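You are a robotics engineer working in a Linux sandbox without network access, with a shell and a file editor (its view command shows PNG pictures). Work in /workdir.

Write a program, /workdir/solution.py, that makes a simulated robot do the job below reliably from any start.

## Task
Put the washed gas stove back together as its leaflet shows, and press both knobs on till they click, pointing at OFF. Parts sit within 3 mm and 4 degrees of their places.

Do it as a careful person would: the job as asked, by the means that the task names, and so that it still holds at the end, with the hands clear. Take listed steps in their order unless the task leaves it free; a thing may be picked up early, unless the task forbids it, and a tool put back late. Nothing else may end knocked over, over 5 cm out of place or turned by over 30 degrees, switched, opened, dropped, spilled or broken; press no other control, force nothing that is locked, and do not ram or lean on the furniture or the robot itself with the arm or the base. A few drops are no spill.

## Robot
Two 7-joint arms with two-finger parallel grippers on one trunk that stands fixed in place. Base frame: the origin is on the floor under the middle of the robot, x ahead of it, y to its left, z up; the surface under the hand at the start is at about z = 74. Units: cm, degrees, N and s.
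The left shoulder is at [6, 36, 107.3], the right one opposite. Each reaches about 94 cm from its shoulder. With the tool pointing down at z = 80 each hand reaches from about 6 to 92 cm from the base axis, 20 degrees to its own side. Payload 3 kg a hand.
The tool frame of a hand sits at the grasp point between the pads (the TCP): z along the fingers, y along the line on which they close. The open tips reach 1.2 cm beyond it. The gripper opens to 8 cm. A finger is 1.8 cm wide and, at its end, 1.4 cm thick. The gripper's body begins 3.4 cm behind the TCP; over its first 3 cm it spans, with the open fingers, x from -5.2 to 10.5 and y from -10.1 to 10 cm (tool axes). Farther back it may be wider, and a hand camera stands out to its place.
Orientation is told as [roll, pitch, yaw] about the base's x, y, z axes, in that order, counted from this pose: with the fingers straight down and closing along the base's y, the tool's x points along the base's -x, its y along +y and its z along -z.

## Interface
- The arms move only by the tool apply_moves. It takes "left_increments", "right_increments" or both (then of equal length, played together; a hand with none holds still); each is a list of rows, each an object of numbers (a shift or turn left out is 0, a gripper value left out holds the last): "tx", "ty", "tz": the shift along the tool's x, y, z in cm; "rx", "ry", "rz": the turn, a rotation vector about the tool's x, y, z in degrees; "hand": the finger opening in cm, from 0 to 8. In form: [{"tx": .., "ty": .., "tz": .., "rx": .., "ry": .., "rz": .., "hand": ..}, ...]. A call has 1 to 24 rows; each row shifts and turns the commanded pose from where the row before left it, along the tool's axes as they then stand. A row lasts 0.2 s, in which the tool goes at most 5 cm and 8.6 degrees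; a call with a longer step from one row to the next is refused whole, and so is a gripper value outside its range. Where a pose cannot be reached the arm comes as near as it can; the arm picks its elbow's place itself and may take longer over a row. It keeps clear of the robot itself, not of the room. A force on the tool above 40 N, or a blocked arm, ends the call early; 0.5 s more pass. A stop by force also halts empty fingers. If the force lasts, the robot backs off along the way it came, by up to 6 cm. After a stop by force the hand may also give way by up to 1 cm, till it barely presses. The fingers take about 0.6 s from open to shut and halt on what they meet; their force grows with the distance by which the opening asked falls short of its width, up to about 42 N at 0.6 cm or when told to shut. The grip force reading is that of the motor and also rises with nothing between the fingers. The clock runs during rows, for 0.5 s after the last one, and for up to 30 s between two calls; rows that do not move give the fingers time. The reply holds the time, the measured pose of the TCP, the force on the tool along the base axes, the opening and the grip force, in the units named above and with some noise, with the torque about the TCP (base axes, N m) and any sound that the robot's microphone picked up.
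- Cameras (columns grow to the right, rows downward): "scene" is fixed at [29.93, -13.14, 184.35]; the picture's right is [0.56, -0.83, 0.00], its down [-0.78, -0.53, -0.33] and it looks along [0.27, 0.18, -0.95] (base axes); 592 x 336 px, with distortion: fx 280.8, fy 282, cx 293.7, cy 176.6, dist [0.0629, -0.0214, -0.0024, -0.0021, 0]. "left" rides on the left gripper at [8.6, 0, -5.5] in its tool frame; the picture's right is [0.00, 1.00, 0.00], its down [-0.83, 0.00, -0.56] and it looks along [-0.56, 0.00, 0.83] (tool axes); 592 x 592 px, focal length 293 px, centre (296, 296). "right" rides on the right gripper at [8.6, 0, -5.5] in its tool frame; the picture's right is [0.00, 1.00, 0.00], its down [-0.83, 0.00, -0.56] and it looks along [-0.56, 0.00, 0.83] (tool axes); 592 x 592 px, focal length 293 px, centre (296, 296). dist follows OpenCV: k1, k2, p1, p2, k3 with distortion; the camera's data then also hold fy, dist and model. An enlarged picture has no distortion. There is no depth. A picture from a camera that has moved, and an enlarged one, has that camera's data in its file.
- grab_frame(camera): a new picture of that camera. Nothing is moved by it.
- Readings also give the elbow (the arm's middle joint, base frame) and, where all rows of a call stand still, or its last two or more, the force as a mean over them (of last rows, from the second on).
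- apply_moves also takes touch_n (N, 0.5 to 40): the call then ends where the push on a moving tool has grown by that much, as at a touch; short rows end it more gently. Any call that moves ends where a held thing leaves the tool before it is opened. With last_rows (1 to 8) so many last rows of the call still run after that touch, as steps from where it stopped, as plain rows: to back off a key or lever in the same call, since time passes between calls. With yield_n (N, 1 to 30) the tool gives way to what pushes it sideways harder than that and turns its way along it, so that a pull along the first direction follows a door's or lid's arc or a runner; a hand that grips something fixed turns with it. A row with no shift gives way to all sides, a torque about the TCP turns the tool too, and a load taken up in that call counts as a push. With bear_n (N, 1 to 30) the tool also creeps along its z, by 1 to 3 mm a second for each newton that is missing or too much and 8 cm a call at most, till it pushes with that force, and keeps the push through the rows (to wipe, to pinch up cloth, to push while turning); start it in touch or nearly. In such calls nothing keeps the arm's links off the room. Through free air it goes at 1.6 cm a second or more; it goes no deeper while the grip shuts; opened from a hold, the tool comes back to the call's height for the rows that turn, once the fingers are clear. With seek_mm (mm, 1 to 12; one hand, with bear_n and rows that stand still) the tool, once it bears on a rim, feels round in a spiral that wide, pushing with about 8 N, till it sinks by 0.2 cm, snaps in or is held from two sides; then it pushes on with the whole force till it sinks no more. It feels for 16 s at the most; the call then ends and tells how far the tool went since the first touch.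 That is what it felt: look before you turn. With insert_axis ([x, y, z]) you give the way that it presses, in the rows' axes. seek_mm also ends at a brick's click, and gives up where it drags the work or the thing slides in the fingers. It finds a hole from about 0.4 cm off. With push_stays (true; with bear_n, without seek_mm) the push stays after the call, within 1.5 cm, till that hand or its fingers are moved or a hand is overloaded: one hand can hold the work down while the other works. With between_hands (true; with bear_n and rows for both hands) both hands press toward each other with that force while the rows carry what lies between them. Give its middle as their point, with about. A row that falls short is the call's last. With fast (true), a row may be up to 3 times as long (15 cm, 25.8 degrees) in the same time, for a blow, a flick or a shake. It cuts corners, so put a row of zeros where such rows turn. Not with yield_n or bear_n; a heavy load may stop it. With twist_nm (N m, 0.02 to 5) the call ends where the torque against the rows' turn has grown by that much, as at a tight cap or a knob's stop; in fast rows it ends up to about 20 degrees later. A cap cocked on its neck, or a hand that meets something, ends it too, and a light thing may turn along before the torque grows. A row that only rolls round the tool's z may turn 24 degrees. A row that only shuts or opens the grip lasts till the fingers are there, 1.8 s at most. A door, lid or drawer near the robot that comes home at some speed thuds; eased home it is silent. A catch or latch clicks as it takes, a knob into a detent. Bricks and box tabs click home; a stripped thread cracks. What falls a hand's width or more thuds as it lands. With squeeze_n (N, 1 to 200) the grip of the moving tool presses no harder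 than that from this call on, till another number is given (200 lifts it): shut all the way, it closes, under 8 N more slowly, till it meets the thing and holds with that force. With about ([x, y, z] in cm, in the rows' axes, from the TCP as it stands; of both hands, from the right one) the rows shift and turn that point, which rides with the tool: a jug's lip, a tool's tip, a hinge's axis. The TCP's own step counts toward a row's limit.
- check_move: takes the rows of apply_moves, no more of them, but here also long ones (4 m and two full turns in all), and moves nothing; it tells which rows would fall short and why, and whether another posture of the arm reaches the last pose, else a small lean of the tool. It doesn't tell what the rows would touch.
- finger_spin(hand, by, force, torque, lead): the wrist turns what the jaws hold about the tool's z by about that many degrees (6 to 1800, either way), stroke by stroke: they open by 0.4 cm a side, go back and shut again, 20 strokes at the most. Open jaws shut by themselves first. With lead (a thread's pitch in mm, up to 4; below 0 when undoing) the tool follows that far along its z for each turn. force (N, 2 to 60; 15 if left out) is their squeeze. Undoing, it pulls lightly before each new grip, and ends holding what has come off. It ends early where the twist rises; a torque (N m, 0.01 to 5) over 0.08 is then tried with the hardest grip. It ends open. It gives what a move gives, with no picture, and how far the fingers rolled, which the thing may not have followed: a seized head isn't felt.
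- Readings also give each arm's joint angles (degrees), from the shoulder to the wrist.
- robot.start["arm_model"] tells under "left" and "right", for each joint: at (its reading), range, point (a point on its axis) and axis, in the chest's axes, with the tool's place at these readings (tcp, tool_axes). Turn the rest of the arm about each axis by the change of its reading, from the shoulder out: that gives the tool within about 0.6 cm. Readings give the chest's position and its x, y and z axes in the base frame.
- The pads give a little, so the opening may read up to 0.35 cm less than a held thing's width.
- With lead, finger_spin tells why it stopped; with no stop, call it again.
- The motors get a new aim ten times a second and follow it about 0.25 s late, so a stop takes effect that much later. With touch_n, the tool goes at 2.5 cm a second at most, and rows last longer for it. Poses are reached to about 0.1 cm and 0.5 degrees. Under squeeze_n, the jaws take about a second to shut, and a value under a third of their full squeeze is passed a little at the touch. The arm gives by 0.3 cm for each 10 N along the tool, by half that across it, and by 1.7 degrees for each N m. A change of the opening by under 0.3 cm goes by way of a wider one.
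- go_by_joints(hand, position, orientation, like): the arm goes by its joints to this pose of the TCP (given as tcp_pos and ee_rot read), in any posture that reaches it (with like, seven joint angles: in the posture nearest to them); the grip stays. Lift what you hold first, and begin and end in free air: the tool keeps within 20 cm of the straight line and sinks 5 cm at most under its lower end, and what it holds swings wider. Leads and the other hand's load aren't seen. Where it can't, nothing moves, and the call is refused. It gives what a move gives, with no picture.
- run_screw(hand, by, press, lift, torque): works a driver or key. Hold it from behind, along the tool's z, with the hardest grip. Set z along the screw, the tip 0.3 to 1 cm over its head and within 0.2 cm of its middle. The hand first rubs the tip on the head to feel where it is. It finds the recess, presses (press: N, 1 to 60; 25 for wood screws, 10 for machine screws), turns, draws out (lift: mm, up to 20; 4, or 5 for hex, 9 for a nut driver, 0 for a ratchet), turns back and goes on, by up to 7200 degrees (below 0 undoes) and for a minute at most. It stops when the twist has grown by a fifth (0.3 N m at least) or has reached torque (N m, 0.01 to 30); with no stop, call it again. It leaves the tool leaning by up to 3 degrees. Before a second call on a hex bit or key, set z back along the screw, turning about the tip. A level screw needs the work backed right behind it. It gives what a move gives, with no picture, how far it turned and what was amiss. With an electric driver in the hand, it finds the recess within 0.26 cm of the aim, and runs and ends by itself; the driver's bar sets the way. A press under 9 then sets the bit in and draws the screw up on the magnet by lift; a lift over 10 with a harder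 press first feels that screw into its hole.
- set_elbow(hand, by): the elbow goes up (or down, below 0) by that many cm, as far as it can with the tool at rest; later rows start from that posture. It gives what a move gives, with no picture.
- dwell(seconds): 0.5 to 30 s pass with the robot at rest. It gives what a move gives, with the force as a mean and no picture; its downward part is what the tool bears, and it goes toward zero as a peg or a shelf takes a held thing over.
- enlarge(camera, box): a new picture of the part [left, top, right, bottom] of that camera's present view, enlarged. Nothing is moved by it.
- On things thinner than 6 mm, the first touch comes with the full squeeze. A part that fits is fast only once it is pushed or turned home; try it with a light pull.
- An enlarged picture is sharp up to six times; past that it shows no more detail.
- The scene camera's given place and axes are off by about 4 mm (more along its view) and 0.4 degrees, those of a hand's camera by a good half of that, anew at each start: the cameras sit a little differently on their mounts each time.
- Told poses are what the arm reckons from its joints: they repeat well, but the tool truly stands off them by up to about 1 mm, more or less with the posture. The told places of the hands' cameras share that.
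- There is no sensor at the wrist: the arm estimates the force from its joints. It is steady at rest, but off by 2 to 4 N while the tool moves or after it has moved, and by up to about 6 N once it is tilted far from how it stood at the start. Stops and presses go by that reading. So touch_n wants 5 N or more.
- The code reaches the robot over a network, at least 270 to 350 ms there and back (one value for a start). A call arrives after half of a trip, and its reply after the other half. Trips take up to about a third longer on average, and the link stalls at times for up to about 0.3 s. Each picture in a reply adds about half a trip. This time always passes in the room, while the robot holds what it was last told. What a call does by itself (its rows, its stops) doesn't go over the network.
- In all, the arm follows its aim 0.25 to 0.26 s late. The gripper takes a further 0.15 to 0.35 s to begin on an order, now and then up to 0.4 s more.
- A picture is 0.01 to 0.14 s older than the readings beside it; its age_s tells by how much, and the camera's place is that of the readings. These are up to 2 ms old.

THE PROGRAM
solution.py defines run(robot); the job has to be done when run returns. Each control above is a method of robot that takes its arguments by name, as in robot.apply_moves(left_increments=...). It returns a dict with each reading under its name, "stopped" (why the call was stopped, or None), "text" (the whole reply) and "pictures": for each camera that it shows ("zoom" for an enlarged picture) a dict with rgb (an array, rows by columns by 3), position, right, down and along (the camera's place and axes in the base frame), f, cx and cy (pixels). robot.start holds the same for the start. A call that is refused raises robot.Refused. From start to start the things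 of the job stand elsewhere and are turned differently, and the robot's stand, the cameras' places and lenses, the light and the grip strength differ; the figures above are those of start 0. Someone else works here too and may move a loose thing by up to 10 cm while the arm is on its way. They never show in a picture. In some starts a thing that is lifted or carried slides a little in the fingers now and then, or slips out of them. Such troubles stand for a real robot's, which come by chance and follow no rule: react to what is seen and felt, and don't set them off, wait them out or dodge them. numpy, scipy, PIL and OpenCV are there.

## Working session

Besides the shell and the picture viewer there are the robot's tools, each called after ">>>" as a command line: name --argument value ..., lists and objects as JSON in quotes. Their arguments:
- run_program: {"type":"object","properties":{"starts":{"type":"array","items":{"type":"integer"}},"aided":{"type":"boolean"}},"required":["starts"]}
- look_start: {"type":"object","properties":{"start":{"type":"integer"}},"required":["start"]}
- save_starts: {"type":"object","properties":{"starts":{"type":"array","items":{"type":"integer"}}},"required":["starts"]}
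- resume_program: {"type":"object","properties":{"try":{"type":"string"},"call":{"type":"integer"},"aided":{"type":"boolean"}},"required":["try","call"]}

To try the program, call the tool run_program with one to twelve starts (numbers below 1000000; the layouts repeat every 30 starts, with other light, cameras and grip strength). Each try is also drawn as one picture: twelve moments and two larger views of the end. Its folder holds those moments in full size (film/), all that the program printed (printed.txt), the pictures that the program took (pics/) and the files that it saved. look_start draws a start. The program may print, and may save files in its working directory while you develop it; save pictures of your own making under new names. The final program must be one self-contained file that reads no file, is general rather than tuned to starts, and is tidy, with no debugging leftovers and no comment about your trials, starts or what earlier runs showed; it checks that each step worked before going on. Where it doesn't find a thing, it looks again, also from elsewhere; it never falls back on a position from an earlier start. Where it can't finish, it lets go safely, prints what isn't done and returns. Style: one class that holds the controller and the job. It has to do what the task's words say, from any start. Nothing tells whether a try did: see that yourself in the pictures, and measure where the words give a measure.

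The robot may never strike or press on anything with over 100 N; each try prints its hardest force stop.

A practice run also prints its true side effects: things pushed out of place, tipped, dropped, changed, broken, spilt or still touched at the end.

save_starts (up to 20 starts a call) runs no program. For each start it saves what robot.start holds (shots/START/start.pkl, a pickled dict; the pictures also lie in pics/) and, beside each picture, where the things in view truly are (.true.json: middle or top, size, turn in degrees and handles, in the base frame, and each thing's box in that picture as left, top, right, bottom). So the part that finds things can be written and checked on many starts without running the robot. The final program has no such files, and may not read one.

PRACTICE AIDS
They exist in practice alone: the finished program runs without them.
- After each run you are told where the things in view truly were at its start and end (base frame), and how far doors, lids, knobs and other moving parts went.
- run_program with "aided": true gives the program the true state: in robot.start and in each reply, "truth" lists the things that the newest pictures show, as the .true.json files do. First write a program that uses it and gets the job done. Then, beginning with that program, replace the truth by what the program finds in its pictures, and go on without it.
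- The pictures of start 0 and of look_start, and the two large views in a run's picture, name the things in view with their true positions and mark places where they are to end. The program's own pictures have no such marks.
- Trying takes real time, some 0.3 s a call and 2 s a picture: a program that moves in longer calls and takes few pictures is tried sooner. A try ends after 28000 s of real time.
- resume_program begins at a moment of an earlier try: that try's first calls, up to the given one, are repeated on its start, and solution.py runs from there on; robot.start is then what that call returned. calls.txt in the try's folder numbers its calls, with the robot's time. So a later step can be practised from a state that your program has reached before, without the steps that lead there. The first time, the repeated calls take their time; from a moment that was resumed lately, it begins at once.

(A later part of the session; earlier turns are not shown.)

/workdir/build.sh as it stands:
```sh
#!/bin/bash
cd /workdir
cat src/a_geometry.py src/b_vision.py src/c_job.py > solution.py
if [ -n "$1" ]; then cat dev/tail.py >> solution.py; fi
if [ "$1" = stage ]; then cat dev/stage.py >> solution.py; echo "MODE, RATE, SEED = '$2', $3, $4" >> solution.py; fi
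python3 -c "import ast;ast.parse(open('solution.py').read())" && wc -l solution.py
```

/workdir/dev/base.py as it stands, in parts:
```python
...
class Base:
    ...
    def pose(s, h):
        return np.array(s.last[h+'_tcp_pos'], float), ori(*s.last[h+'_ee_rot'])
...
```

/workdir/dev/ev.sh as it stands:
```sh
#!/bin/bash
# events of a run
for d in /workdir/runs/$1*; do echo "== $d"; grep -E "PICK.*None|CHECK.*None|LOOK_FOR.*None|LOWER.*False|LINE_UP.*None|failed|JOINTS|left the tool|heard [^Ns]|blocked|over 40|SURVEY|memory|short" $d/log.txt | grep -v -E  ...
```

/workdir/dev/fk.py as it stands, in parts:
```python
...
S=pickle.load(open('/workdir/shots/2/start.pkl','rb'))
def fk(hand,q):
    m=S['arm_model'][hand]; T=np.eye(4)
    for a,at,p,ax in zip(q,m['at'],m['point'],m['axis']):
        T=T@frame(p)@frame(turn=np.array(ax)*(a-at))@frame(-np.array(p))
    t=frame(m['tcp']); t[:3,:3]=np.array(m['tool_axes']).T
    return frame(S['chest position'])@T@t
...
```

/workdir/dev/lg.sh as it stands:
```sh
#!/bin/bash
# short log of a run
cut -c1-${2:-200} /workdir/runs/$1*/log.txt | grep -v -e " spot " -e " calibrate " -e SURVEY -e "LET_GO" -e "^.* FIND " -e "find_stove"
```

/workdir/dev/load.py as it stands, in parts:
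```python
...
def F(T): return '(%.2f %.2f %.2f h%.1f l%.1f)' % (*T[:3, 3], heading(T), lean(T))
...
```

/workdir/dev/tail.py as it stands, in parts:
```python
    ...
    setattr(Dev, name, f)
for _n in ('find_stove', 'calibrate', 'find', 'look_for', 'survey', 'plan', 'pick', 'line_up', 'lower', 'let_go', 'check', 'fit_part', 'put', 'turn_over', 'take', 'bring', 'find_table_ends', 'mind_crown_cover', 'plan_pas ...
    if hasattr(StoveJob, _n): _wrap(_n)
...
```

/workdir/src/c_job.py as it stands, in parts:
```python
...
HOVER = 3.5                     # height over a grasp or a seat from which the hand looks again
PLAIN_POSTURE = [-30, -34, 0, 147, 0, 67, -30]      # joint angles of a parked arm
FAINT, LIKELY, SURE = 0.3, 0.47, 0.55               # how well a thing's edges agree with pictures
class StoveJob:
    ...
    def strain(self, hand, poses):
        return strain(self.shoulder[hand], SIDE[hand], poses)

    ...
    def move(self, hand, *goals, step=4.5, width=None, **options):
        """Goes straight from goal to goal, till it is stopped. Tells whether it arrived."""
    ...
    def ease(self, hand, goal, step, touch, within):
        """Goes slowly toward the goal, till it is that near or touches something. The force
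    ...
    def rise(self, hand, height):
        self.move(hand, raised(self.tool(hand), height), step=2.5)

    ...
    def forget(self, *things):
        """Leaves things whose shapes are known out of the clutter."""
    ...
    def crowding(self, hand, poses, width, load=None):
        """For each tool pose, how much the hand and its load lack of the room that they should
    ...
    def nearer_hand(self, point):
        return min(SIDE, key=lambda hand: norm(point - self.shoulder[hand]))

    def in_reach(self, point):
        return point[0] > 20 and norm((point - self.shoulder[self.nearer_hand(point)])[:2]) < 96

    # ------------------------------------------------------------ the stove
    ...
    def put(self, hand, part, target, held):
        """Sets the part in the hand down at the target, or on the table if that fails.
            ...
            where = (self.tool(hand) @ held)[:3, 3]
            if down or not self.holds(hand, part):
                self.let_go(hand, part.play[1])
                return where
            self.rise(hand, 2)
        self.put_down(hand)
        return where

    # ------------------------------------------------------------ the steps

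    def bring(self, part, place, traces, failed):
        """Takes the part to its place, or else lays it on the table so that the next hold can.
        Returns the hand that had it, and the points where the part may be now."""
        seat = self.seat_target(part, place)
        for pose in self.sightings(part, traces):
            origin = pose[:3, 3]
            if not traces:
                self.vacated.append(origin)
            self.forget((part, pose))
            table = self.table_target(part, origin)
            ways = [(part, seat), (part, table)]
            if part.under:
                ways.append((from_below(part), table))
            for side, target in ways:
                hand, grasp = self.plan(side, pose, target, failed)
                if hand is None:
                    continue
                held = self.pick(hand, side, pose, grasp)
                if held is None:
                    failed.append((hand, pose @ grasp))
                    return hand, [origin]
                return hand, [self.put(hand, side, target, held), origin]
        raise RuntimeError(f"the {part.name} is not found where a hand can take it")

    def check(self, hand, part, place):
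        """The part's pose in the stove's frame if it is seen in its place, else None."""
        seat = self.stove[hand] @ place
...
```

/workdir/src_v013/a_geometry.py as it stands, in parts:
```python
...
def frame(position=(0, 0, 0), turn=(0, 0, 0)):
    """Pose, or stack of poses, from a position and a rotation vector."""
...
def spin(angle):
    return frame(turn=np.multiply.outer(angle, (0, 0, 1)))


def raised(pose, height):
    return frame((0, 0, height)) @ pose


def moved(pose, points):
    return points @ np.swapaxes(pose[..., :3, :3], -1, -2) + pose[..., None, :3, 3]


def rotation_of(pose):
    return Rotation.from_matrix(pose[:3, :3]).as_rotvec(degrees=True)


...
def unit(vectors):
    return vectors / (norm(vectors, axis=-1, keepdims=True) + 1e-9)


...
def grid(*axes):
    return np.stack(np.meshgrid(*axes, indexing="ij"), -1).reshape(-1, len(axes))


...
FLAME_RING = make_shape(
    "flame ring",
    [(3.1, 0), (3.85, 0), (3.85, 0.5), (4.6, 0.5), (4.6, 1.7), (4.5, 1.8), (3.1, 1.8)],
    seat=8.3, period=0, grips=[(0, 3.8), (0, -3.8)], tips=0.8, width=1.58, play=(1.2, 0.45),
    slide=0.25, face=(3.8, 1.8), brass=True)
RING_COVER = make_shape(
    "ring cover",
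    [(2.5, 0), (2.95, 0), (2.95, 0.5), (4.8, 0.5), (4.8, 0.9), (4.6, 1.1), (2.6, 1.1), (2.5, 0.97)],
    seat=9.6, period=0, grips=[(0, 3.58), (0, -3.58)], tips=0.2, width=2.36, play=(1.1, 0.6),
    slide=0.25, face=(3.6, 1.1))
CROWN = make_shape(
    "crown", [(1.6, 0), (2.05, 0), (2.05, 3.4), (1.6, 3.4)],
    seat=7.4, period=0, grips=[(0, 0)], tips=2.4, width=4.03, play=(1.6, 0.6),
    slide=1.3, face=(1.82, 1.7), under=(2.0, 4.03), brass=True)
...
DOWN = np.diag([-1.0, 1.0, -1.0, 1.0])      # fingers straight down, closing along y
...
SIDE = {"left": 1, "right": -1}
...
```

```bash
cd /workdir && python3 - <<'EOF'
p='src/c_job.py'; s=open(p).read()
def rep(a,b):
    global s
    assert s.count(a)==1,(s.count(a),a)
    s=s.replace(a,b)
rep('''    def in_reach(self, point):
        return point[0] > 20 and norm((point - self.shoulder[self.nearer_hand(point)])[:2]) < 96
''','''    def way_in(self, point):
        """The level way from a point to the nearer shoulder."""
        return (self.shoulder[self.nearer_hand(point)] - point) * (1, 1, 0)

    def in_reach(self, point):
        end = self.table_ends.get(self.nearer_hand(point), 80)
        return point[0] > 20 and abs(point[1]) < abs(end) + 1 and norm(self.way_in(point)) < 98
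''')
rep('''    # ------------------------------------------------------------ the steps
''','''    def draw_in(self, hand, part, pose):
        """Sets one fingertip of the open hand on a part that lies too far out for a grasp, as far
        onto it as the arm reaches, and draws it nearer. Tells whether the finger got there."""
        inward = unit(self.way_in(pose[:3, 3]))
        turn, side, onto = grid(range(0, 360, 5), (-1, 1), (0.4, 0.8, 2.8)).T
        tools = spin(turn) @ frame(turn=(0, 48, 0)) @ DOWN
        tips = moved(tools, np.outer(side, (0, 4.7, 0))[:, None] + (-0.7, 0, 1.2))[:, 0]
        top = (pose @ (0, 0, part.height, 1))[:3]
        tools[:, :3, 3] = top + np.outer(part.radius - onto, inward) - tips
        firm, loose = self.crowding(hand, np.array([tools, frame(DRAW * inward) @ tools]), 8)
        costs = self.strain(hand, tools) + (4 * firm + loose).max(0) - onto
        tool = tools[costs.argmin()]
        if np.isinf(costs.min()) or not self.travel(self.use(hand), raised(tool, HOVER), 8):
            return False
        self.ease(hand, raised(tool, 0.4 - part.height), step=0.3, touch=6, within=0.2)
        self.move(hand, frame(DRAW * inward) @ self.tool(hand), step=0.6)
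        self.rise(hand, HOVER)
        return True

    # ------------------------------------------------------------ the steps
''')
rep('''                return hand, [self.put(hand, side, target, held), origin]
''','''                return hand, [self.put(hand, side, target, held), origin]
            hand, inward = self.nearer_hand(origin), self.way_in(origin)
            if norm(inward) > 86 and self.draw_in(hand, part, pose):
                return hand, [origin + DRAW / 2 * unit(inward)]
''')
rep('''PLAIN_POSTURE =''','''DRAW = 9.0                      # how far a part that is out of reach is drawn in
PLAIN_POSTURE =''')
open(p,'w').write(s)
EOF
sed -i "s/'plan_pass', 'put_down')/'draw_in', 'put_down')/" dev/tail.py && ./build.sh dev && awk 'length>100' src/*.py && cat > dev/press2.py <<'EOF'
exec(open('/workdir/dev/fk.py').read().split("if __name__")[0])
class J(StoveJob):
    def use(s,h): return h
    def travel(s,hand,goal,w):
        T=raised(goal,-HOVER); m=S['arm_model'][hand]
        def f(q):
            d=inv(T)@fk(hand,q); return np.r_[d[:3,3],rotation_of(d)*.3,1e-3*q[2]]
        r=least_squares(f,[0,80,0,45,-60,30,-90],bounds=np.array(m['range']).T)
        print('   ',F(T@DOWN),norm(r.fun[:3]).round(2),r.x.round(),end=''); return False
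j=J(SimpleNamespace(start=S)); st=frame((65.3,-4,74)); j.stove={h:st for h in SIDE}; j.table_ends={'left':44}; j.forget()
for hand,part,y in (('left',FLAME_RING,27.4),('right',RING_COVER,-30),('right',CROWN,-40)):
  for D in (90.5,92,93,94,95,95.5,96):
    print(hand,part.name,D,end=''); t=time.time(); j.draw_in(hand,part,frame((6+np.sqrt(D*D-(abs(y)-36)**2),y,74))); print(' %.1fs'%(time.time()-t))
EOF
timeout 500 python3 dev/press2.py
```

```text
1550 solution.py
left flame ring 90.5    (91.93 31.65 77.12 h-155.0 l48.0) 0.0 [  3.  75.   0.  53. -70.  21. -93.] 0.4s
left flame ring 92    (93.44 31.65 77.12 h-155.0 l48.0) 0.0 [   3.   80.    0.   44.  -62.   23. -101.] 0.3s
left flame ring 93    (94.44 31.65 77.12 h-155.0 l48.0) 0.0 [   3.   86.    0.   34.  -55.   26. -108.] 0.3s
left flame ring 94    (93.45 31.83 77.12 h-155.0 l48.0) 0.0 [   3.   80.    0.   44.  -62.   23. -101.] 0.3s
left flame ring 95    (94.06 31.86 77.12 h-155.0 l48.0) 0.0 [   3.   83.    0.   39.  -58.   24. -105.] 0.3s
left flame ring 95.5 0.3s
left flame ring 96 0.3s
right ring cover 90.5    (91.94 -34.21 76.42 h155.0 l48.0) 0.0 [  0.  76.   0.  52. -70.  20. -93.] 0.4s
right ring cover 92    (93.44 -34.21 76.42 h155.0 l48.0) 0.0 [   1.   81.    0.   43.  -62.   21. -102.] 0.4s
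right ring cover 93    (94.09 -33.99 76.42 h150.0 l48.0) 0.0 [   2.   87.   -0.   34.  -57.   29. -104.] 0.3s
right ring cover 94    (93.45 -34.34 76.42 h155.0 l48.0) 0.0 [   1.   81.    0.   43.  -62.   21. -102.] 0.3s
right ring cover 95    (93.70 -34.14 76.42 h150.0 l48.0) 0.0 [   2.   84.    0.   39.  -60.   27. -100.] 0.3s
right ring cover 95.5 0.3s
right ring cover 96 0.3s
right crown 90.5    (94.12 -43.64 78.72 h145.0 l48.0) 0.0 [  -4.   82.   -0.   39.  -57.   27. -104.] 0.4s
right crown 92    (93.95 -43.80 78.72 h150.0 l48.0) 0.0 [  -5.   80.   -0.   43.  -58.   21. -107.] 0.3s
right crown 93    (94.22 -43.54 78.72 h145.0 l48.0) 0.0 [  -4.   82.   -0.   38.  -56.   27. -105.] 0.3s
right crown 94 0.2s
right crown 95 0.3s
right crown 95.5 0.2s
right crown 96 0.2s
```

>>> run_program --starts '[62,63,65,67,68,69]' --aided true

```text
start 62: the program ran to its end; ended at 815 s after 288 calls; force stops 0; side effects: none; picture: runs/015_start62/film.png
truly, at the start (base frame, cm): drip ring middle [60.6, 21.7, 75.0], turned -91.0 degrees; burner base middle [78.6, 19.1, 75.1], turned -124.0 degrees; brass flame ring middle [92.8, 29.7, 74.9], turned 92.0 degrees; burner ring cover middle [75.3, -28.2, 74.5], turned -87.0 degrees; brass crown middle [76.3, -44.7, 75.7], turned -86.0 degrees; crown cover middle [67.7, -38.7, 74.7], turned -42.0 degrees; pan support middle [52.2, -33.1, 76.6], turned 175.0 degrees; stove knob middle [46.8, 32.6, 75.1], turned 61.0 degrees; stove knob middle [61.4, 35.6, 75.1], turned -116.0 degrees; gas stove middle [64.6, -4.0, 78.6], turned -90.0 degrees; green mould lid middle [53.0, -54.5, 74.7], turned -90.0 degrees; pink mould lid middle [61.0, -54.5, 74.7], turned -90.0 degrees
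truly, at the end (base frame, cm): drip ring middle [65.4, -4.0, 81.2], turned -106.0 degrees; burner base middle [65.4, -4.1, 81.7], turned -156.0 degrees; brass flame ring middle [65.3, -4.1, 83.2], turned 59.0 degrees; burner ring cover middle [65.3, -4.0, 84.1], turned -58.0 degrees; brass crown middle [65.3, -4.0, 83.1], turned -56.0 degrees; crown cover middle [65.4, -4.0, 84.8], turned -12.0 degrees; pan support middle [65.5, -4.0, 84.1], turned -90.0 degrees; stove knob middle [54.1, 6.6, 82.8], turned -90.0 degrees; stove knob middle [54.1, -14.6, 82.8], turned -90.0 degrees; green mould lid middle [53.0, -54.5, 74.7], turned -90.0 degrees; kulfi mould middle [51.9, -65.8, 75.2], turned 164.0 degrees; pink mould lid middle [61.0, -54.5, 74.7], turned -90.0 degrees; kulfi mould middle [60.1, -65.7, 75.2], turned 161.0 degrees
The stove is together, and both knobs are on at OFF.

start 63: the program ran to its end; ended at 712 s after 260 calls; force stops 0; side effects: none; picture: runs/015_start63/film.png
truly, at the start (base frame, cm): drip ring middle [55.7, 25.3, 75.0], turned -87.0 degrees; burner base middle [78.4, 17.9, 75.1], turned 2.0 degrees; brass flame ring middle [76.3, 30.6, 74.9], turned 175.0 degrees; burner ring cover middle [93.3, -27.8, 74.5], turned 112.0 degrees; brass crown middle [69.6, -26.8, 75.7], turned 19.0 degrees; crown cover middle [78.9, -36.6, 74.7], turned -102.0 degrees; pan support middle [47.7, -37.3, 76.6], turned 122.0 degrees; stove knob middle [44.7, 40.6, 75.1], turned -120.0 degrees; stove knob middle [60.9, 39.1, 75.1], turned -122.0 degrees; gas stove middle [64.6, -4.0, 78.6], turned -90.0 degrees; green mould lid middle [53.0, -54.5, 74.7], turned -90.0 degrees; pink mould lid middle [61.0, -54.5, 74.7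], turned -90.0 degrees
truly, at the end (base frame, cm): drip ring middle [65.5, -4.0, 81.2], turned -105.0 degrees; burner base middle [65.3, -4.0, 81.7], turned 17.0 degrees; brass flame ring middle [65.3, -4.0, 83.2], turned 144.0 degrees; burner ring cover middle [65.3, -4.0, 84.1], turned 30.0 degrees; brass crown middle [65.2, -4.0, 83.1], turned 34.0 degrees; crown cover middle [65.2, -4.0, 84.8], turned -72.0 degrees; pan support middle [65.3, -3.9, 84.1], turned 89.0 degrees; stove knob middle [54.1, 6.6, 82.8], turned -90.0 degrees; stove knob middle [54.1, -14.6, 82.8], turned -93.0 degrees; green mould lid middle [53.0, -54.5, 74.7], turned -90.0 degrees; kulfi mould middle [51.9, -65.8, 75.2], turned 164.0 degrees; pink mould lid middle [61.0, -54.5, 74.7], turned -90.0 degrees; kulfi mould middle [60.1, -65.7, 75.2], turned 161.0 degrees
The stove is together, and both knobs are on at OFF.

start 65: the program ran to its end; ended at 768 s after 272 calls; force stops 0; side effects: none; picture: runs/015_start65/film.png
truly, at the start (base frame, cm): drip ring middle [39.2, 31.3, 75.0], turned -93.0 degrees; burner base middle [61.0, 25.5, 75.1], turned -19.0 degrees; brass flame ring middle [77.7, 30.4, 74.9], turned 122.0 degrees; burner ring cover middle [91.0, -31.5, 74.5], turned 90.0 degrees; brass crown middle [81.4, -22.5, 75.7], turned -160.0 degrees; crown cover middle [69.9, -18.8, 74.7], turned -104.0 degrees; pan support middle [48.5, -31.9, 76.6], turned 9.0 degrees; stove knob middle [52.3, 37.6, 75.1], turned -156.0 degrees; stove knob middle [59.8, 38.9, 75.1], turned 88.0 degrees; gas stove middle [64.6, 1.0, 78.6], turned -90.0 degrees
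truly, at the end (base frame, cm): drip ring middle [65.4, 1.0, 81.2], turned -153.0 degrees; burner base middle [65.3, 1.0, 81.7], turned 13.0 degrees; brass flame ring middle [65.4, 1.0, 83.2], turned 91.0 degrees; burner ring cover middle [65.3, 1.0, 84.1], turned 26.0 degrees; brass crown middle [65.2, 0.9, 83.1], turned -160.0 degrees; crown cover middle [65.2, 0.9, 84.8], turned -134.0 degrees; pan support middle [65.4, 0.9, 84.1], turned 0.0 degrees; stove knob middle [54.1, -9.6, 82.8], turned -90.0 degrees; stove knob middle [54.1, 11.6, 82.8], turned -90.0 degrees; kulfi mould middle [51.9, -60.8, 75.2], turned 164.0 degrees; green mould lid middle [53.0, -49.5, 74.7], turned -90.0 degrees; kulfi mould middle [60.1, -60.7, 75.2], turned 161.0 degrees; pink mould lid middle [61.0, -49.5, 74.7], turned -90.0 degrees
The stove is together, and both knobs are on at OFF.

start 67: the program ran to its end; ended at 719 s after 267 calls; force stops 0; side effects: none; picture: runs/015_start67/film.png
truly, at the start (base frame, cm): drip ring middle [65.4, 36.7, 75.0], turned 3.0 degrees; burner base middle [84.7, 32.9, 75.1], turned -95.0 degrees; brass flame ring middle [93.8, 47.2, 74.9], turned -76.0 degrees; burner ring cover middle [87.7, -13.1, 74.5], turned -91.0 degrees; brass crown middle [75.4, -16.5, 75.7], turned -34.0 degrees; crown cover middle [85.2, -27.5, 74.7], turned -87.0 degrees; pan support middle [58.2, -18.4, 76.6], turned -115.0 degrees; stove knob middle [66.3, 53.5, 75.1], turned 45.0 degrees; stove knob middle [82.3, 46.3, 75.1], turned 109.0 degrees; gas stove middle [74.6, 11.0, 78.6], turned -90.0 degrees
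truly, at the end (base frame, cm): drip ring middle [75.3, 10.9, 81.2], turned 19.0 degrees; burner base middle [75.3, 10.9, 81.7], turned -67.0 degrees; brass flame ring middle [75.2, 10.9, 83.2], turned -11.0 degrees; burner ring cover middle [75.3, 10.9, 84.1], turned -95.0 degrees; brass crown middle [75.3, 11.0, 83.1], turned -49.0 degrees; crown cover middle [75.2, 11.1, 84.8], turned -87.0 degrees; pan support middle [75.3, 11.0, 84.1], turned -90.0 degrees; stove knob middle [64.1, 0.4, 82.8], turned -91.0 degrees; stove knob middle [64.1, 21.6, 82.8], turned -90.0 degrees; kulfi mould middle [61.9, -50.8, 75.2], turned 164.0 degrees
The stove is together, and both knobs are on at OFF.

start 68: the program ran to its end; ended at 1002 s after 350 calls; force stops 0; side effects: none; picture: runs/015_start68/film.png
truly, at the start (base frame, cm): drip ring middle [64.7, 28.4, 75.0], turned -20.0 degrees; burner base middle [84.4, 23.8, 75.1], turned 38.0 degrees; brass flame ring middle [87.5, 44.0, 74.9], turned -15.0 degrees; burner ring cover middle [79.4, -26.3, 74.5], turned -114.0 degrees; brass crown middle [80.7, -41.5, 75.7], turned 91.0 degrees; crown cover middle [88.2, -37.5, 74.7], turned -30.0 degrees; pan support middle [54.9, -28.6, 76.6], turned 163.0 degrees; stove knob middle [60.5, 44.7, 75.1], turned 172.0 degrees; stove knob middle [73.6, 44.2, 75.1], turned -152.0 degrees; gas stove middle [74.6, 1.0, 78.6], turned -90.0 degrees
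truly, at the end (base frame, cm): drip ring middle [75.4, 0.9, 81.2], turned -37.0 degrees; burner base middle [75.2, 1.0, 81.7], turned 53.0 degrees; brass flame ring middle [75.3, 0.9, 83.2], turned -135.0 degrees; burner ring cover middle [75.3, 1.0, 84.1], turned -100.0 degrees; crown cover middle [75.2, 1.0, 84.8], turned -15.0 degrees; pan support middle [75.3, 1.0, 84.1], turned -180.0 degrees; stove knob middle [64.1, 11.6, 82.8], turned -90.0 degrees; stove knob middle [64.1, -9.6, 82.8], turned -90.0 degrees; kulfi mould middle [61.9, -60.8, 75.2], turned 164.0 degrees; green mould lid middle [63.0, -49.5, 74.7], turned -90.0 degrees
The stove is together, and both knobs are on at OFF.

start 69: the program ran to its end; ended at 959 s after 319 calls; force stops 0; side effects: none; picture: runs/015_start69/film.png
truly, at the start (base frame, cm): drip ring middle [55.1, 23.5, 75.0], turned -115.0 degrees; burner base middle [78.9, 20.5, 75.1], turned 111.0 degrees; brass flame ring middle [84.3, 36.5, 74.9], turned 103.0 degrees; burner ring cover middle [77.1, -28.1, 74.5], turned 13.0 degrees; brass crown middle [86.9, -42.1, 75.7], turned 89.0 degrees; crown cover middle [69.8, -39.4, 74.7], turned -25.0 degrees; pan support middle [49.7, -36.9, 76.6], turned 157.0 degrees; stove knob middle [54.9, 38.7, 75.1], turned 10.0 degrees; stove knob middle [70.5, 36.3, 75.1], turned 166.0 degrees; gas stove middle [64.6, -4.0, 78.6], turned -90.0 degrees; stove leaflet middle [94.8, -10.1, 87.3], turned -90.0 degrees; pink mould lid middle [61.0, -54.5, 74.7], turned -90.0 degrees; yellow mould lid middle [69.0, -54.5, 74.7], turned -90.0 degrees; green mould lid middle [53.0, -54.5, 74.7], turned -90.0 degrees
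truly, at the end (base frame, cm): drip ring middle [65.5, -4.0, 81.2], turned -151.0 degrees; burner base middle [65.4, -4.1, 81.7], turned 143.0 degrees; brass flame ring middle [65.4, -4.0, 83.2], turned 86.0 degrees; burner ring cover middle [65.4, -4.0, 84.1], turned 45.0 degrees; brass crown middle [65.3, -4.0, 83.1], turned 135.0 degrees; crown cover middle [65.3, -3.9, 84.8], turned 6.0 degrees; pan support middle [65.3, -4.0, 84.1], turned 90.0 degrees; stove knob middle [54.1, -14.6, 82.8], turned -90.0 degrees; stove knob middle [54.1, 6.6, 82.8], turned -90.0 degrees; green mould lid middle [53.0, -54.5, 74.7], turned -90.0 degrees; kulfi mould middle [51.9, -65.8, 75.2], turned 164.0 degrees; pink mould lid middle [61.0, -54.5, 74.7], turned -90.0 degrees; kulfi mould middle [60.1, -65.7, 75.2], turned 161.0 degrees
The stove is together, and both knobs are on at OFF.
```

```bash
cd /workdir && dev/lg.sh 015_start62 200 | grep -v -e spot_fallen -e " inspect " | sed -n '/FIT_PART burner base/,/FIT_PART flame/p' | head -40; dev/ev.sh 015 230 | grep -v JOINTS | grep -v "^\[14 " | head -60
```

```text
[98 270s] FIT_PART burner base (0.00 0.00 6.60 h0.0 l0.0) => False  cpu 26
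[102 280s] LOOK_FOR flame ring [92.77 29.64 73.9 ] => (92.75 29.65 73.91 h-0.0 l0.0)  cpu 1
[102 280s] PLAN flame ring (92.75 29.65 73.91 h-0.0 l0.0) => [left (-1.90 -3.29 2.18 h-30.0 l24.0)]  cpu 0
[104 286s]    fit 52 take flame ring [37] (92.75 29.65 73.91 h-0.0 l0.0) -> (92.71 29.70 73.96 h-0.0 l0.0) q0.85 TRUE [92.8, 29.7, 74.9] h-178 l0 foot 74.0
[107 293s] TAKE left flame ring => (0.85 3.80 1.94 h-29.9 l24.2)  cpu 0
[108 295s] PICK left flame ring => (0.85 3.80 1.94 h-29.9 l24.2) tool (90.77 26.39 79.66 h-29.8 l24.2) w 1.61 J [-1, 73, 13, 50, 0, 36, -29] cpu 0
[110 301s]    fit 53 in_hand flame ring [38] (65.22 -4.04 85.51 h-30.2 l0.3) -> (65.26 -4.22 85.46 h-31.3 l0.2) q0.78 TRUE [65.3, -4.3, 86.4] h149 l0 foot 85.5
[110 301s]    held (65.26 -4.22 85.46 h-30.2 l0.2) TRUE [65.3, -4.3, 86.4] h149 l0 foot 85.5 change (0.13 -0.14 -0.05 h-0.0 l0.2)
[110 301s] LINE_UP left flame ring => [(0.70 3.74 2.06 h-29.9 l24.1) [0.0 (65.28 -4.03 82.19 h-29.8 l0.0) 0.0]] tool (61.93 -5.92 87.64 h-60.0 l23.9) w 1.61 J [14, 36, 23, 109, -5, 16, -25] cpu 0
[112 308s]   ! apply_moves stopped in row 15 (left hand): the force on the tool changed by as much as was asked; the commanded pose now l heard None [] [62.02, -5.77, 84.41] [0.5, -0.9, -2.4] w 1.61
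[112 308s] LOWER left flame ring => True tool (62.02 -5.77 84.41 h-60.0 l24.3) w 1.61 J [15, 40, 22, 109, -6, 13, -25] cpu 0
[114 311s] PUT left flame ring => [65.35 -4.09 82.22]  cpu 0
[114 311s] BRING flame ring (0.00 0.00 8.30 h0.0 l0.0) => [left [[65.35 -4.09 82.22] [92.75 29.65 73.91]]]  cpu 5
[118 318s]    fit 54 check flame ring [39, 40] (65.28 -4.03 82.19 h0.2 l0.0) -> (65.38 -4.19 82.22 h0.2 l0.2) q0.89 TRUE [65.4, -4.2, 83.2] h149 l0 foot 82.3
[118 318s] CHECK left flame ring => (0.10 -0.17 8.33 h-0.0 l0.2)  cpu 1
[118 318s] FIT_PART flame ring (0.00 0.00 8.30 h0.0 l0.0) => False  cpu 6
== /workdir/runs/015_start62
[70 192s] PICK left burner base => None tool (74.60 17.94 79.60 h-75.2 l0.1) w 1.63 J [3, 50, 14, 86, -15, 46, -52] cpu 0
[203 562s]   ! apply_moves stopped in row 6 (right hand): the held thing left the tool; the commanded pose is now the measured one heard None [] [48.9, -29.24, 82.29] [0.5, -2.6, -2.7] w 0.0
[203 562s] PICK right pan support => None tool (48.90 -29.24 82.29 h129.7 l0.3) w 0.00 J [-6, 12, 14, 149, -8, 19, -115] cpu 0
[288 815s] memory 345 cpu 147.637224254
== /workdir/runs/015_start63
[136 354s] SURVEY left 36 => None  cpu 0
[141 366s] SURVEY right 36 => None  cpu 0
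[260 712s] memory 345 cpu 126.007130325
== /workdir/runs/015_start65
[46 126s] SURVEY left 36 => None  cpu 0
[80 225s] PICK left burner base => None tool (64.71 27.68 79.65 h-59.9 l0.1) w 1.57 J [-10, 35, 18, 116, -19, 32, -39] cpu 0
[272 768s] memory 368 cpu 130.084006771
== /workdir/runs/015_start67
[50 137s] PICK left drip ring => None tool (68.78 40.00 79.35 h-45.0 l0.3) w 1.00 J [-20, 39, 16, 108, -18, 35, -37] cpu 0
[267 719s] memory 345 cpu 106.133983735
== /workdir/runs/015_start68
[236 625s]   ! apply_moves stopped in row 9 (left hand): the held thing left the tool; the commanded pose is now the measured one heard thud [] [69.42, 36.56, 89.07] [1.6, -0.6, -1.4] w 0.0
[236 625s]   travel failed left (64.07 -9.66 87.14 h164.9 l0.4) (69.42 36.56 89.07 h57.7 l0.5) [-9.2, 27.8, 9.3, 108.3, -6.9, 44.2, 61.7] 0.12521642792408252
[236 625s] LINE_UP left knob => [(-0.01 -0.03 2.20 h165.0 l0.4) None] tool (69.42 36.56 89.07 h57.7 l0.5) w 0.00 J [-9, 28, 9, 108, -7, 44, 62] cpu 0
[244 643s] LOOK_FOR knob [69.46 36.57 86.87] => None  cpu 15
[256 701s] LOOK_FOR knob [73.66 44.19 73.74] => None  cpu 18
[266 739s] LOOK_FOR knob [64.18 11.6  81.58] => None  cpu 16
[274 761s] LOOK_FOR knob [76.13  4.64 76.  ] => None  cpu 14
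[283 798s] LOOK_FOR knob [84.96  6.88 76.  ] => None  cpu 15
[350 1001s] memory 373 cpu 203.126941387
== /workdir/runs/015_start69
[54 152s]   ! apply_moves stopped in row 11 (left hand): the held thing left the tool; the commanded pose is now the measured one heard None [] [63.17, 15.16, 87.76] [1.2, -1.2, 0.4] w 0.0
[54 152s]   travel failed left (69.91 -2.80 85.75 h-74.6 l0.1) (63.17 15.16 87.76 h-65.5 l0.4) [-6.0, 28.1, 27.0, 113.8, -18.5, 42.6, -33.3] 8.394008095969958e-09
[54 152s] LINE_UP left drip ring => [(-0.03 -4.73 2.14 h-59.7 l0.1) None] tool (63.17 15.16 87.76 h-65.5 l0.4) w 0.00 J [-6, 28, 27, 114, -18, 43, -33] cpu 0
[213 610s]   ! apply_moves stopped in row 12 (right hand): the held thing left the tool; the commanded pose is now the measured one heard thud [] [59.58, -22.76, 91.73] [-0.4, -0.2, -1.3] w 0.0
[213 610s]   travel failed right (68.96 -0.32 89.76 h45.6 l0.2) (59.58 -22.76 91.73 h30.8 l0.4) [-14.6, 14.7, 28.6, 126.3, -11.1, 41.3, -9.2] 0.0005546970675010842
[213 610s] LINE_UP right pan support => [(5.20 0.09 4.74 h-44.6 l0.2) None] tool (59.58 -22.76 91.73 h30.8 l0.4) w 0.00 J [-15, 15, 29, 126, -11, 41, -9] cpu 0
[233 692s] PICK right pan support => None tool (54.32 -34.20 82.27 h22.7 l0.1) w 0.00 J [-18, 18, 18, 140, -14, 24, -10] cpu 0
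[319 959s] memory 346 cpu 181.677206431
```

```bash
cd /workdir && dev/lg.sh 015_start63 200 | tail -32
```

```text
[229 621s]    fit 84 check knob [69, 70] (54.07 6.63 81.53 h0.0 l0.0) -> (54.07 6.64 81.56 h-0.4 l0.3) q0.75 TRUE [54.1, 6.6, 82.8] h0 l0 foot 81.7
[229 621s]    fit 85 inspect knob [69, 70] (54.07 6.64 81.56 h-0.4 l0.3) -> (54.07 6.64 81.57 h-0.3 l0.3) q0.82 TRUE [54.1, 6.6, 82.8] h0 l0 foot 81.7
[229 621s]    fit 86 inspect knob [69, 70] (54.07 6.64 81.56 h-0.4 l0.3) -> (54.07 6.64 81.57 h-0.3 l0.3) q0.82 TRUE [54.1, 6.6, 82.8] h0 l0 foot 81.7
[229 621s] CHECK left knob => (-11.25 10.61 7.73 h-0.3 l0.3)  cpu 1
[229 621s] FIT_PART knob (-11.25 10.60 7.70 h0.0 l0.0) => False  cpu 14
[234 644s] LOOK_FOR knob [60.95 39.21 73.83] => (60.93 39.21 73.85 h-32.3 l0.0)  cpu 2
[234 644s] PLAN knob (60.93 39.21 73.85 h-32.3 l0.0) => [left (0.00 0.00 2.33 h-90.0 l24.0)]  cpu 1
[237 654s]    fit 94 take knob [73] (60.93 39.21 73.85 h-32.3 l0.0) -> (60.95 39.19 73.85 h-32.5 l0.0) q0.71 TRUE [60.9, 39.1, 75.1] h-32 l0 foot 74.0
[240 662s] TAKE left knob => (-0.98 -0.02 2.13 h-90.2 l24.0)  cpu 0
[241 664s] PICK left knob => (-0.98 -0.02 2.13 h-90.2 l24.0) tool (60.97 39.22 79.67 h-122.8 l24.0) w 3.03 J [-19, 29, 16, 127, -72, 28, -63] cpu 0
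[244 672s]    fit 95 in_hand knob [74] (54.03 -14.60 85.13 h-0.1 l0.1) -> (54.05 -14.61 85.07 h1.9 l2.5) q0.70 TRUE [54.0, -14.6, 86.4] h0 l0 foot 85.3
[245 672s]    fit 96 in_hand knob [75] (54.05 -14.61 85.07 h1.9 l2.5) -> (54.07 -14.58 85.15 h1.7 l2.5) q0.61 TRUE [54.0, -14.6, 86.4] h0 l0 foot 85.3
[245 672s]    fit 97 inspect knob [75] (54.07 -14.58 85.15 h1.7 l2.5) -> (54.07 -14.58 85.15 h1.8 l2.5) q0.76 TRUE [54.0, -14.6, 86.4] h0 l0 foot 85.3
[245 672s]    fit 98 inspect knob [75] (54.07 -14.58 85.15 h1.7 l2.5) -> (54.07 -14.58 85.15 h1.8 l2.5) q0.76 TRUE [54.0, -14.6, 86.4] h0 l0 foot 85.3
[245 672s]    held (54.07 -14.58 85.15 h1.8 l2.5) TRUE [54.0, -14.6, 86.4] h0 l0 foot 85.3 change (0.04 0.03 0.02 h1.8 l2.4)
[247 676s]    fit 99 in_hand knob [76] (54.07 -14.54 85.03 h0.3 l0.1) -> (54.04 -14.62 84.99 h1.0 l0.6) q0.68 TRUE [54.1, -14.6, 86.3] h-1 l2 foot 85.1
[248 676s]    fit 100 in_hand knob [77] (54.04 -14.62 84.99 h1.0 l0.6) -> (54.05 -14.56 85.08 h0.8 l0.2) q0.62 TRUE [54.1, -14.6, 86.3] h-1 l2 foot 85.1
[248 676s]    fit 101 inspect knob [77] (54.05 -14.56 85.08 h0.8 l0.2) -> (54.05 -14.58 85.08 h1.3 l0.2) q0.75 TRUE [54.1, -14.6, 86.3] h-1 l2 foot 85.1
[248 676s]    fit 102 inspect knob [77] (54.05 -14.56 85.08 h0.8 l0.2) -> (54.05 -14.58 85.08 h1.3 l0.2) q0.75 TRUE [54.1, -14.6, 86.3] h-1 l2 foot 85.1
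[248 676s]    held (54.05 -14.56 85.08 h1.3 l0.2) TRUE [54.1, -14.6, 86.3] h-1 l2 foot 85.1 change (-0.01 -0.03 0.05 h1.0 l0.2)
[248 676s] LINE_UP left knob => [(-0.95 0.01 2.06 h-93.6 l23.9) [0.14 (54.07 -14.57 81.53 h0.0 l0.0) 0.0]] tool (54.15 -14.53 87.35 h-92.3 l23.9) w 3.03 J [32, 58, 31, 62, -38, 88, -28] cpu 2
[250 683s]   ! apply_moves stopped in row 14 (left hand): the force on the tool changed by as much as was asked; the commanded pose now l heard snap [] [54.23, -14.55, 83.9] [-0.9, 2.2, -3.4] w 3.03
[250 683s] LOWER left knob => True tool (54.23 -14.55 83.90 h-93.9 l23.7) w 3.03 J [31, 61, 32, 63, -41, 86, -28] cpu 0
[252 686s] PUT left knob => [ 54.15 -14.59  81.63]  cpu 2
[252 686s] BRING knob (-11.25 -10.60 7.70 h0.0 l0.0) => [left [[ 54.15 -14.59  81.63] [60.93 39.21 73.85]]]  cpu 14
[255 697s]   JOINTS left [13.0, -42.4, -36.4, 145.8, -24.7, 72.2, -7.6] -> [-29.8, -33.6, 0.5, 146.6, 0.2, 67.1, -29.8] [38.01, 53.97, 110.03]
[259 706s]    fit 103 check knob [78, 79] (54.07 -14.57 81.53 h0.0 l0.0) -> (54.09 -14.56 81.63 h-3.1 l0.5) q0.74 TRUE [54.1, -14.6, 82.8] h-3 l0 foot 81.7
[259 706s]    fit 104 inspect knob [78, 79] (54.09 -14.56 81.63 h-3.1 l0.5) -> (54.05 -14.56 81.63 h-2.7 l0.5) q0.83 TRUE [54.1, -14.6, 82.8] h-3 l0 foot 81.7
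[259 706s]    fit 105 inspect knob [78, 79] (54.09 -14.56 81.63 h-3.1 l0.5) -> (54.05 -14.56 81.63 h-2.7 l0.5) q0.83 TRUE [54.1, -14.6, 82.8] h-3 l0 foot 81.7
[259 706s] CHECK left knob => (-11.22 -10.59 7.80 h-2.8 l0.5)  cpu 1
[259 706s] FIT_PART knob (-11.25 -10.60 7.70 h0.0 l0.0) => False  cpu 15
[260 712s] memory 345 cpu 126.007130325
```

```bash
cd /workdir && dev/lg.sh 015_start68 200 | sed -n '/^\[236 /,$p' | grep -v -E "spot_fallen.* q0\.[34]" | head -60
```

```text
[236 625s]   ! apply_moves stopped in row 9 (left hand): the held thing left the tool; the commanded pose is now the measured one heard thud [] [69.42, 36.56, 89.07] [1.6, -0.6, -1.4] w 0.0
[236 625s]   travel failed left (64.07 -9.66 87.14 h164.9 l0.4) (69.42 36.56 89.07 h57.7 l0.5) [-9.2, 27.8, 9.3, 108.3, -6.9, 44.2, 61.7] 0.12521642792408252
[236 625s] LINE_UP left knob => [(-0.01 -0.03 2.20 h165.0 l0.4) None] tool (69.42 36.56 89.07 h57.7 l0.5) w 0.00 J [-9, 28, 9, 108, -7, 44, 62] cpu 0
[238 629s] PUT left knob => [69.46 36.57 86.87]  cpu 0
[238 629s] BRING knob (-11.25 -10.60 7.70 h0.0 l0.0) => [left [[69.46 36.57 86.87] [73.66 44.19 73.74]]]  cpu 7
[244 643s] LOOK_FOR knob [69.46 36.57 86.87] => None  cpu 15
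[246 664s]   JOINTS left [-54.8, -36.7, 22.4, 146.6, 14.0, 68.3, -41.9] -> [-29.8, -33.5, 0.4, 146.6, 0.2, 67.1, -29.6] [38.0, 54.01, 110.02]
[256 701s]    fit 77 inspect knob [78, 79] (68.63 49.11 75.76 h104.6 l99.6) -> (68.69 49.29 75.47 h105.5 l102.0) q0.31 TRUE [64.1, 11.6, 82.8] h0 l0 foot 81.7
[256 701s]    fit 78 inspect knob [78, 79] (67.35 49.34 75.36 h-150.0 l103.9) -> (67.26 49.30 75.51 h-149.6 l102.7) q0.39 TRUE [64.1, 11.6, 82.8] h0 l0 foot 81.7
[256 701s]    fit 79 inspect knob [78, 79] (66.95 50.03 76.14 h-2.2 l75.9) -> (67.10 49.85 75.90 h-2.4 l77.8) q0.18 TRUE [64.1, 11.6, 82.8] h0 l0 foot 81.7
[256 701s]    fit 80 inspect knob [78, 79] (68.67 51.40 75.37 h-106.6 l80.4) -> (68.68 51.55 75.16 h-104.9 l80.8) q0.22 TRUE [64.1, 11.6, 82.8] h0 l0 foot 81.7
[256 701s] LOOK_FOR knob [73.66 44.19 73.74] => None  cpu 18
[266 739s]    fit 83 inspect knob [83, 84] (63.22 15.36 75.26 h48.3 l84.3) -> (63.30 15.25 75.13 h46.6 l83.7) q0.13 TRUE [64.1, 11.6, 82.8] h0 l0 foot 81.7
[266 739s]    fit 84 inspect knob [83, 84] (61.22 15.38 75.50 h99.6 l83.6) -> (61.32 15.41 75.29 h100.1 l79.3) q0.08 TRUE [64.1, 11.6, 82.8] h0 l0 foot 81.7
[266 739s]    fit 85 inspect knob [83, 84] (63.19 17.67 75.49 h-46.6 l95.7) -> (63.26 17.70 75.76 h-47.9 l94.6) q0.13 TRUE [64.1, 11.6, 82.8] h0 l0 foot 81.7
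[266 739s] LOOK_FOR knob [64.18 11.6  81.58] => None  cpu 16
[274 761s] LOOK_FOR knob [76.13  4.64 76.  ] => None  cpu 14
[277 784s]   JOINTS left [-51.6, -36.2, 19.4, 146.9, 12.4, 68.2, -40.2] -> [-30.1, -33.7, 0.6, 146.8, 0.6, 66.9, -29.7] [38.01, 53.97, 110.01]
[283 798s] LOOK_FOR knob [84.96  6.88 76.  ] => None  cpu 15
[285 820s]   JOINTS left [-47.3, -35.3, 15.8, 147.0, 10.0, 67.2, -38.2] -> [-30.4, -33.9, 0.8, 147.0, 0.6, 66.6, -29.9] [37.95, 54.02, 109.97]
[291 835s]    fit 86 spot_fallen knob [91, 92, 93] (49.44 10.15 75.69 h90.0 l102.0) -> (49.44 10.42 75.67 h98.5 l99.0) q0.50 TRUE [49.3, 11.6, 75.7] h104 l98 foot 73.0
[291 835s]    fit 87 spot_fallen knob [91, 92, 93] (49.44 10.42 75.67 h-23.5 l99.0) -> (49.47 10.42 75.63 h-21.8 l98.3) q0.54 TRUE [49.3, 11.6, 75.7] h104 l98 foot 73.0
[291 835s]    fit 88 spot_fallen knob [91, 92, 93] (49.70 10.55 75.64 h102.9 l89.0) -> (49.48 10.47 75.65 h93.4 l96.8) q0.50 TRUE [49.3, 11.6, 75.7] h104 l98 foot 73.0
[291 835s]    fit 89 spot_fallen knob [91, 92, 93] (49.48 10.47 75.65 h-28.6 l96.8) -> (49.47 10.42 75.61 h-27.5 l98.1) q0.55 TRUE [49.3, 11.6, 75.7] h104 l98 foot 73.0
[291 835s]    fit 93 spot_fallen knob [91, 92, 93] (49.67 10.20 75.94 h-26.4 l109.2) -> (49.50 10.33 75.70 h-33.1 l102.4) q0.51 TRUE [49.3, 11.6, 75.7] h104 l98 foot 73.0
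[295 856s]    fit 94 inspect knob [94, 95] (49.47 10.42 75.63 h-21.8 l98.3) -> (49.48 10.43 75.67 h-21.3 l98.6) q0.63 TRUE [49.3, 11.6, 75.7] h104 l98 foot 73.0
[295 856s]    fit 95 inspect knob [94, 95] (49.47 10.42 75.61 h-27.5 l98.1) -> (49.48 10.42 75.66 h-27.4 l98.5) q0.65 TRUE [49.3, 11.6, 75.7] h104 l98 foot 73.0
[295 856s]    fit 96 inspect knob [94, 95] (49.21 12.63 75.24 h-101.4 l69.1) -> (49.32 12.82 75.12 h-103.1 l68.6) q0.39 TRUE [49.3, 11.6, 75.7] h104 l98 foot 73.0
[295 856s]    fit 97 inspect knob [94, 95] (49.06 13.01 75.46 h61.0 l80.0) -> (49.10 12.97 75.39 h60.3 l78.7) q0.32 TRUE [49.3, 11.6, 75.7] h104 l98 foot 73.0
[295 856s]    fit 98 inspect knob [94, 95] (49.04 11.80 74.23 h20.0 l17.9) -> (49.21 11.82 74.16 h18.0 l19.5) q0.31 TRUE [49.3, 11.6, 75.7] h104 l98 foot 73.0
[295 856s]    fit 99 inspect knob [94, 95] (49.47 10.45 75.77 h92.3 l98.0) -> (49.48 10.42 75.66 h95.4 l98.5) q0.61 TRUE [49.3, 11.6, 75.7] h104 l98 foot 73.0
[295 856s]    fit 100 inspect knob [94, 95] (49.05 11.85 74.13 h21.5 l15.5) -> (48.97 11.83 73.84 h20.3 l17.7) q0.30 TRUE [49.3, 11.6, 75.7] h104 l98 foot 73.0
[295 856s]    fit 101 inspect knob [94, 95] (49.50 10.33 75.70 h-33.1 l102.4) -> (49.48 10.42 75.67 h-35.3 l98.6) q0.64 TRUE [49.3, 11.6, 75.7] h104 l98 foot 73.0
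[295 856s]    fit 102 inspect knob [94, 95] (49.19 12.70 75.28 h41.6 l81.9) -> (49.17 12.52 75.45 h45.1 l82.7) q0.37 TRUE [49.3, 11.6, 75.7] h104 l98 foot 73.0
[295 856s]    fit 103 inspect knob [94, 95] (49.48 10.42 75.66 h-27.4 l98.5) -> (49.44 10.40 75.57 h-27.1 l98.5) q0.48 TRUE [49.3, 11.6, 75.7] h104 l98 foot 73.0
[295 856s]    fit 104 inspect knob [94, 95] (49.48 10.42 75.66 h-23.4 l98.5) -> (49.44 10.41 75.59 h-23.4 l98.5) q0.42 TRUE [49.3, 11.6, 75.7] h104 l98 foot 73.0
[295 856s] LOOK_FOR knob [50.44 11.08 76.  ] => (49.48 10.42 75.66 h-137.6 l81.5)  cpu 17
[295 856s] PLAN knob (49.48 10.42 75.66 h-137.6 l81.5) => [None None]  cpu 0
[295 856s] PLAN knob (49.48 10.42 75.66 h-137.6 l81.5) => [left (0.00 0.00 1.99 h-60.0 l72.0)]  cpu 1
[299 872s]    fit 105 take knob [96] (49.48 10.42 75.66 h-27.1 l98.5) -> (49.51 10.34 75.65 h-27.0 l98.2) q0.52 TRUE [49.3, 11.6, 75.7] h104 l98 foot 73.0
[301 878s]   ! apply_moves stopped in row 9 (left hand): the force on the tool changed by as much as was asked; the commanded pose now li heard None [] [49.23, 12.32, 75.74] [2.6, -2.5, -2.0] w 5.3
[302 879s]   ! apply_moves stopped in row 4 (left hand): the force on the tool changed by as much as was asked; the commanded pose now li heard None [] [49.19, 12.29, 75.78] [-0.5, -1.7, 1.5] w 5.3
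[303 881s] TAKE left knob => (-1.73 0.03 0.98 h-59.8 l72.2)  cpu 0
[304 883s] PICK left knob => (-1.73 0.03 0.98 h-59.8 l72.2) tool (49.20 12.34 79.28 h-82.6 l26.4) w 3.10 J [18, 24, 14, 136, 86, 12, -137] cpu 0
[307 893s]    fit 106 in_hand knob [97] (64.80 28.32 77.85 h105.0 l18.0) -> (65.00 28.42 77.80 h106.4 l16.7) q0.53 TRUE [64.7, 28.2, 79.1] h-165 l18 foot 77.2
[307 893s]    fit 107 in_hand knob [97] (64.80 28.32 77.85 h105.0 l18.0) -> (65.06 28.46 77.56 h106.5 l20.9) q0.51 TRUE [64.7, 28.2, 79.1] h-165 l18 foot 77.2
[308 893s]    fit 108 in_hand knob [98] (65.00 28.42 77.80 h106.4 l16.7) -> (64.99 28.40 77.83 h106.9 l16.4) q0.53 TRUE [64.7, 28.2, 79.1] h-165 l18 foot 77.2
[308 893s]    fit 109 inspect knob [98] (64.99 28.40 77.83 h106.9 l16.4) -> (64.92 28.26 77.79 h104.5 l16.4) q0.09 TRUE [64.7, 28.2, 79.1] h-165 l18 foot 77.2
[308 893s]    fit 110 inspect knob [98] (64.99 28.40 77.83 h-165.1 l16.4) -> (65.03 28.39 77.84 h-166.3 l16.4) q0.83 TRUE [64.7, 28.2, 79.1] h-165 l18 foot 77.2
[308 893s]    held (64.99 28.40 77.83 h-166.3 l16.4) TRUE [64.7, 28.2, 79.1] h-165 l18 foot 77.2 change (0.02 -0.19 -0.08 h88.8 l1.6)
[310 897s]    fit 111 in_hand knob [99] (64.76 28.32 77.69 h179.9 l14.9) -> (64.78 28.34 77.63 h-179.6 l14.7) q0.74 TRUE [64.5, 28.3, 78.9] h-179 l16 foot 77.1
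[311 897s]    fit 112 in_hand knob [100] (64.78 28.34 77.63 h-179.6 l14.7) -> (64.76 28.36 77.68 h-179.5 l15.0) q0.77 TRUE [64.5, 28.3, 78.9] h-179 l16 foot 77.1
[311 897s]    fit 113 inspect knob [100] (64.76 28.36 77.68 h-179.5 l15.0) -> (64.79 28.34 77.68 h179.8 l15.0) q0.82 TRUE [64.5, 28.3, 78.9] h-179 l16 foot 77.1
[311 897s]    fit 114 inspect knob [100] (64.76 28.36 77.68 h-179.5 l15.0) -> (64.79 28.34 77.68 h179.8 l15.0) q0.82 TRUE [64.5, 28.3, 78.9] h-179 l16 foot 77.1
[311 897s]    held (64.76 28.36 77.68 h179.8 l15.0) TRUE [64.5, 28.3, 78.9] h-179 l16 foot 77.1 change (-0.00 -0.04 -0.02 h-0.1 l0.2)
[311 897s] LINE_UP left knob => [(-1.88 -0.02 0.82 h-148.6 l70.7) [0.14 (64.78 28.35 74.23 h179.9 l15.0) 0.1]] tool (64.43 28.17 79.69 h31.3 l55.7) w 3.08 J [6, 63, -12, 64, 33, 106, 20] cpu 2
[313 905s] LOWER left knob => True tool (64.50 28.16 76.48 h31.3 l55.7) w 3.08 J [5, 67, -11, 61, 33, 105, 20] cpu 0
[315 908s] PUT left knob => [64.83 28.35 74.47]  cpu 2
[315 908s] BRING knob (-11.25 -10.60 7.70 h0.0 l0.0) => [left [[64.83 28.35 74.47] [49.48 10.42 75.66]]]  cpu 99
[321 922s]    fit 116 spot_fallen knob [101, 102, 103] (65.20 28.15 74.01 h180.0 l8.0) -> (64.97 28.26 73.87 h178.7 l0.8) q0.65 TRUE [64.9, 28.3, 75.1] h-180 l0 foot 74.0
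```

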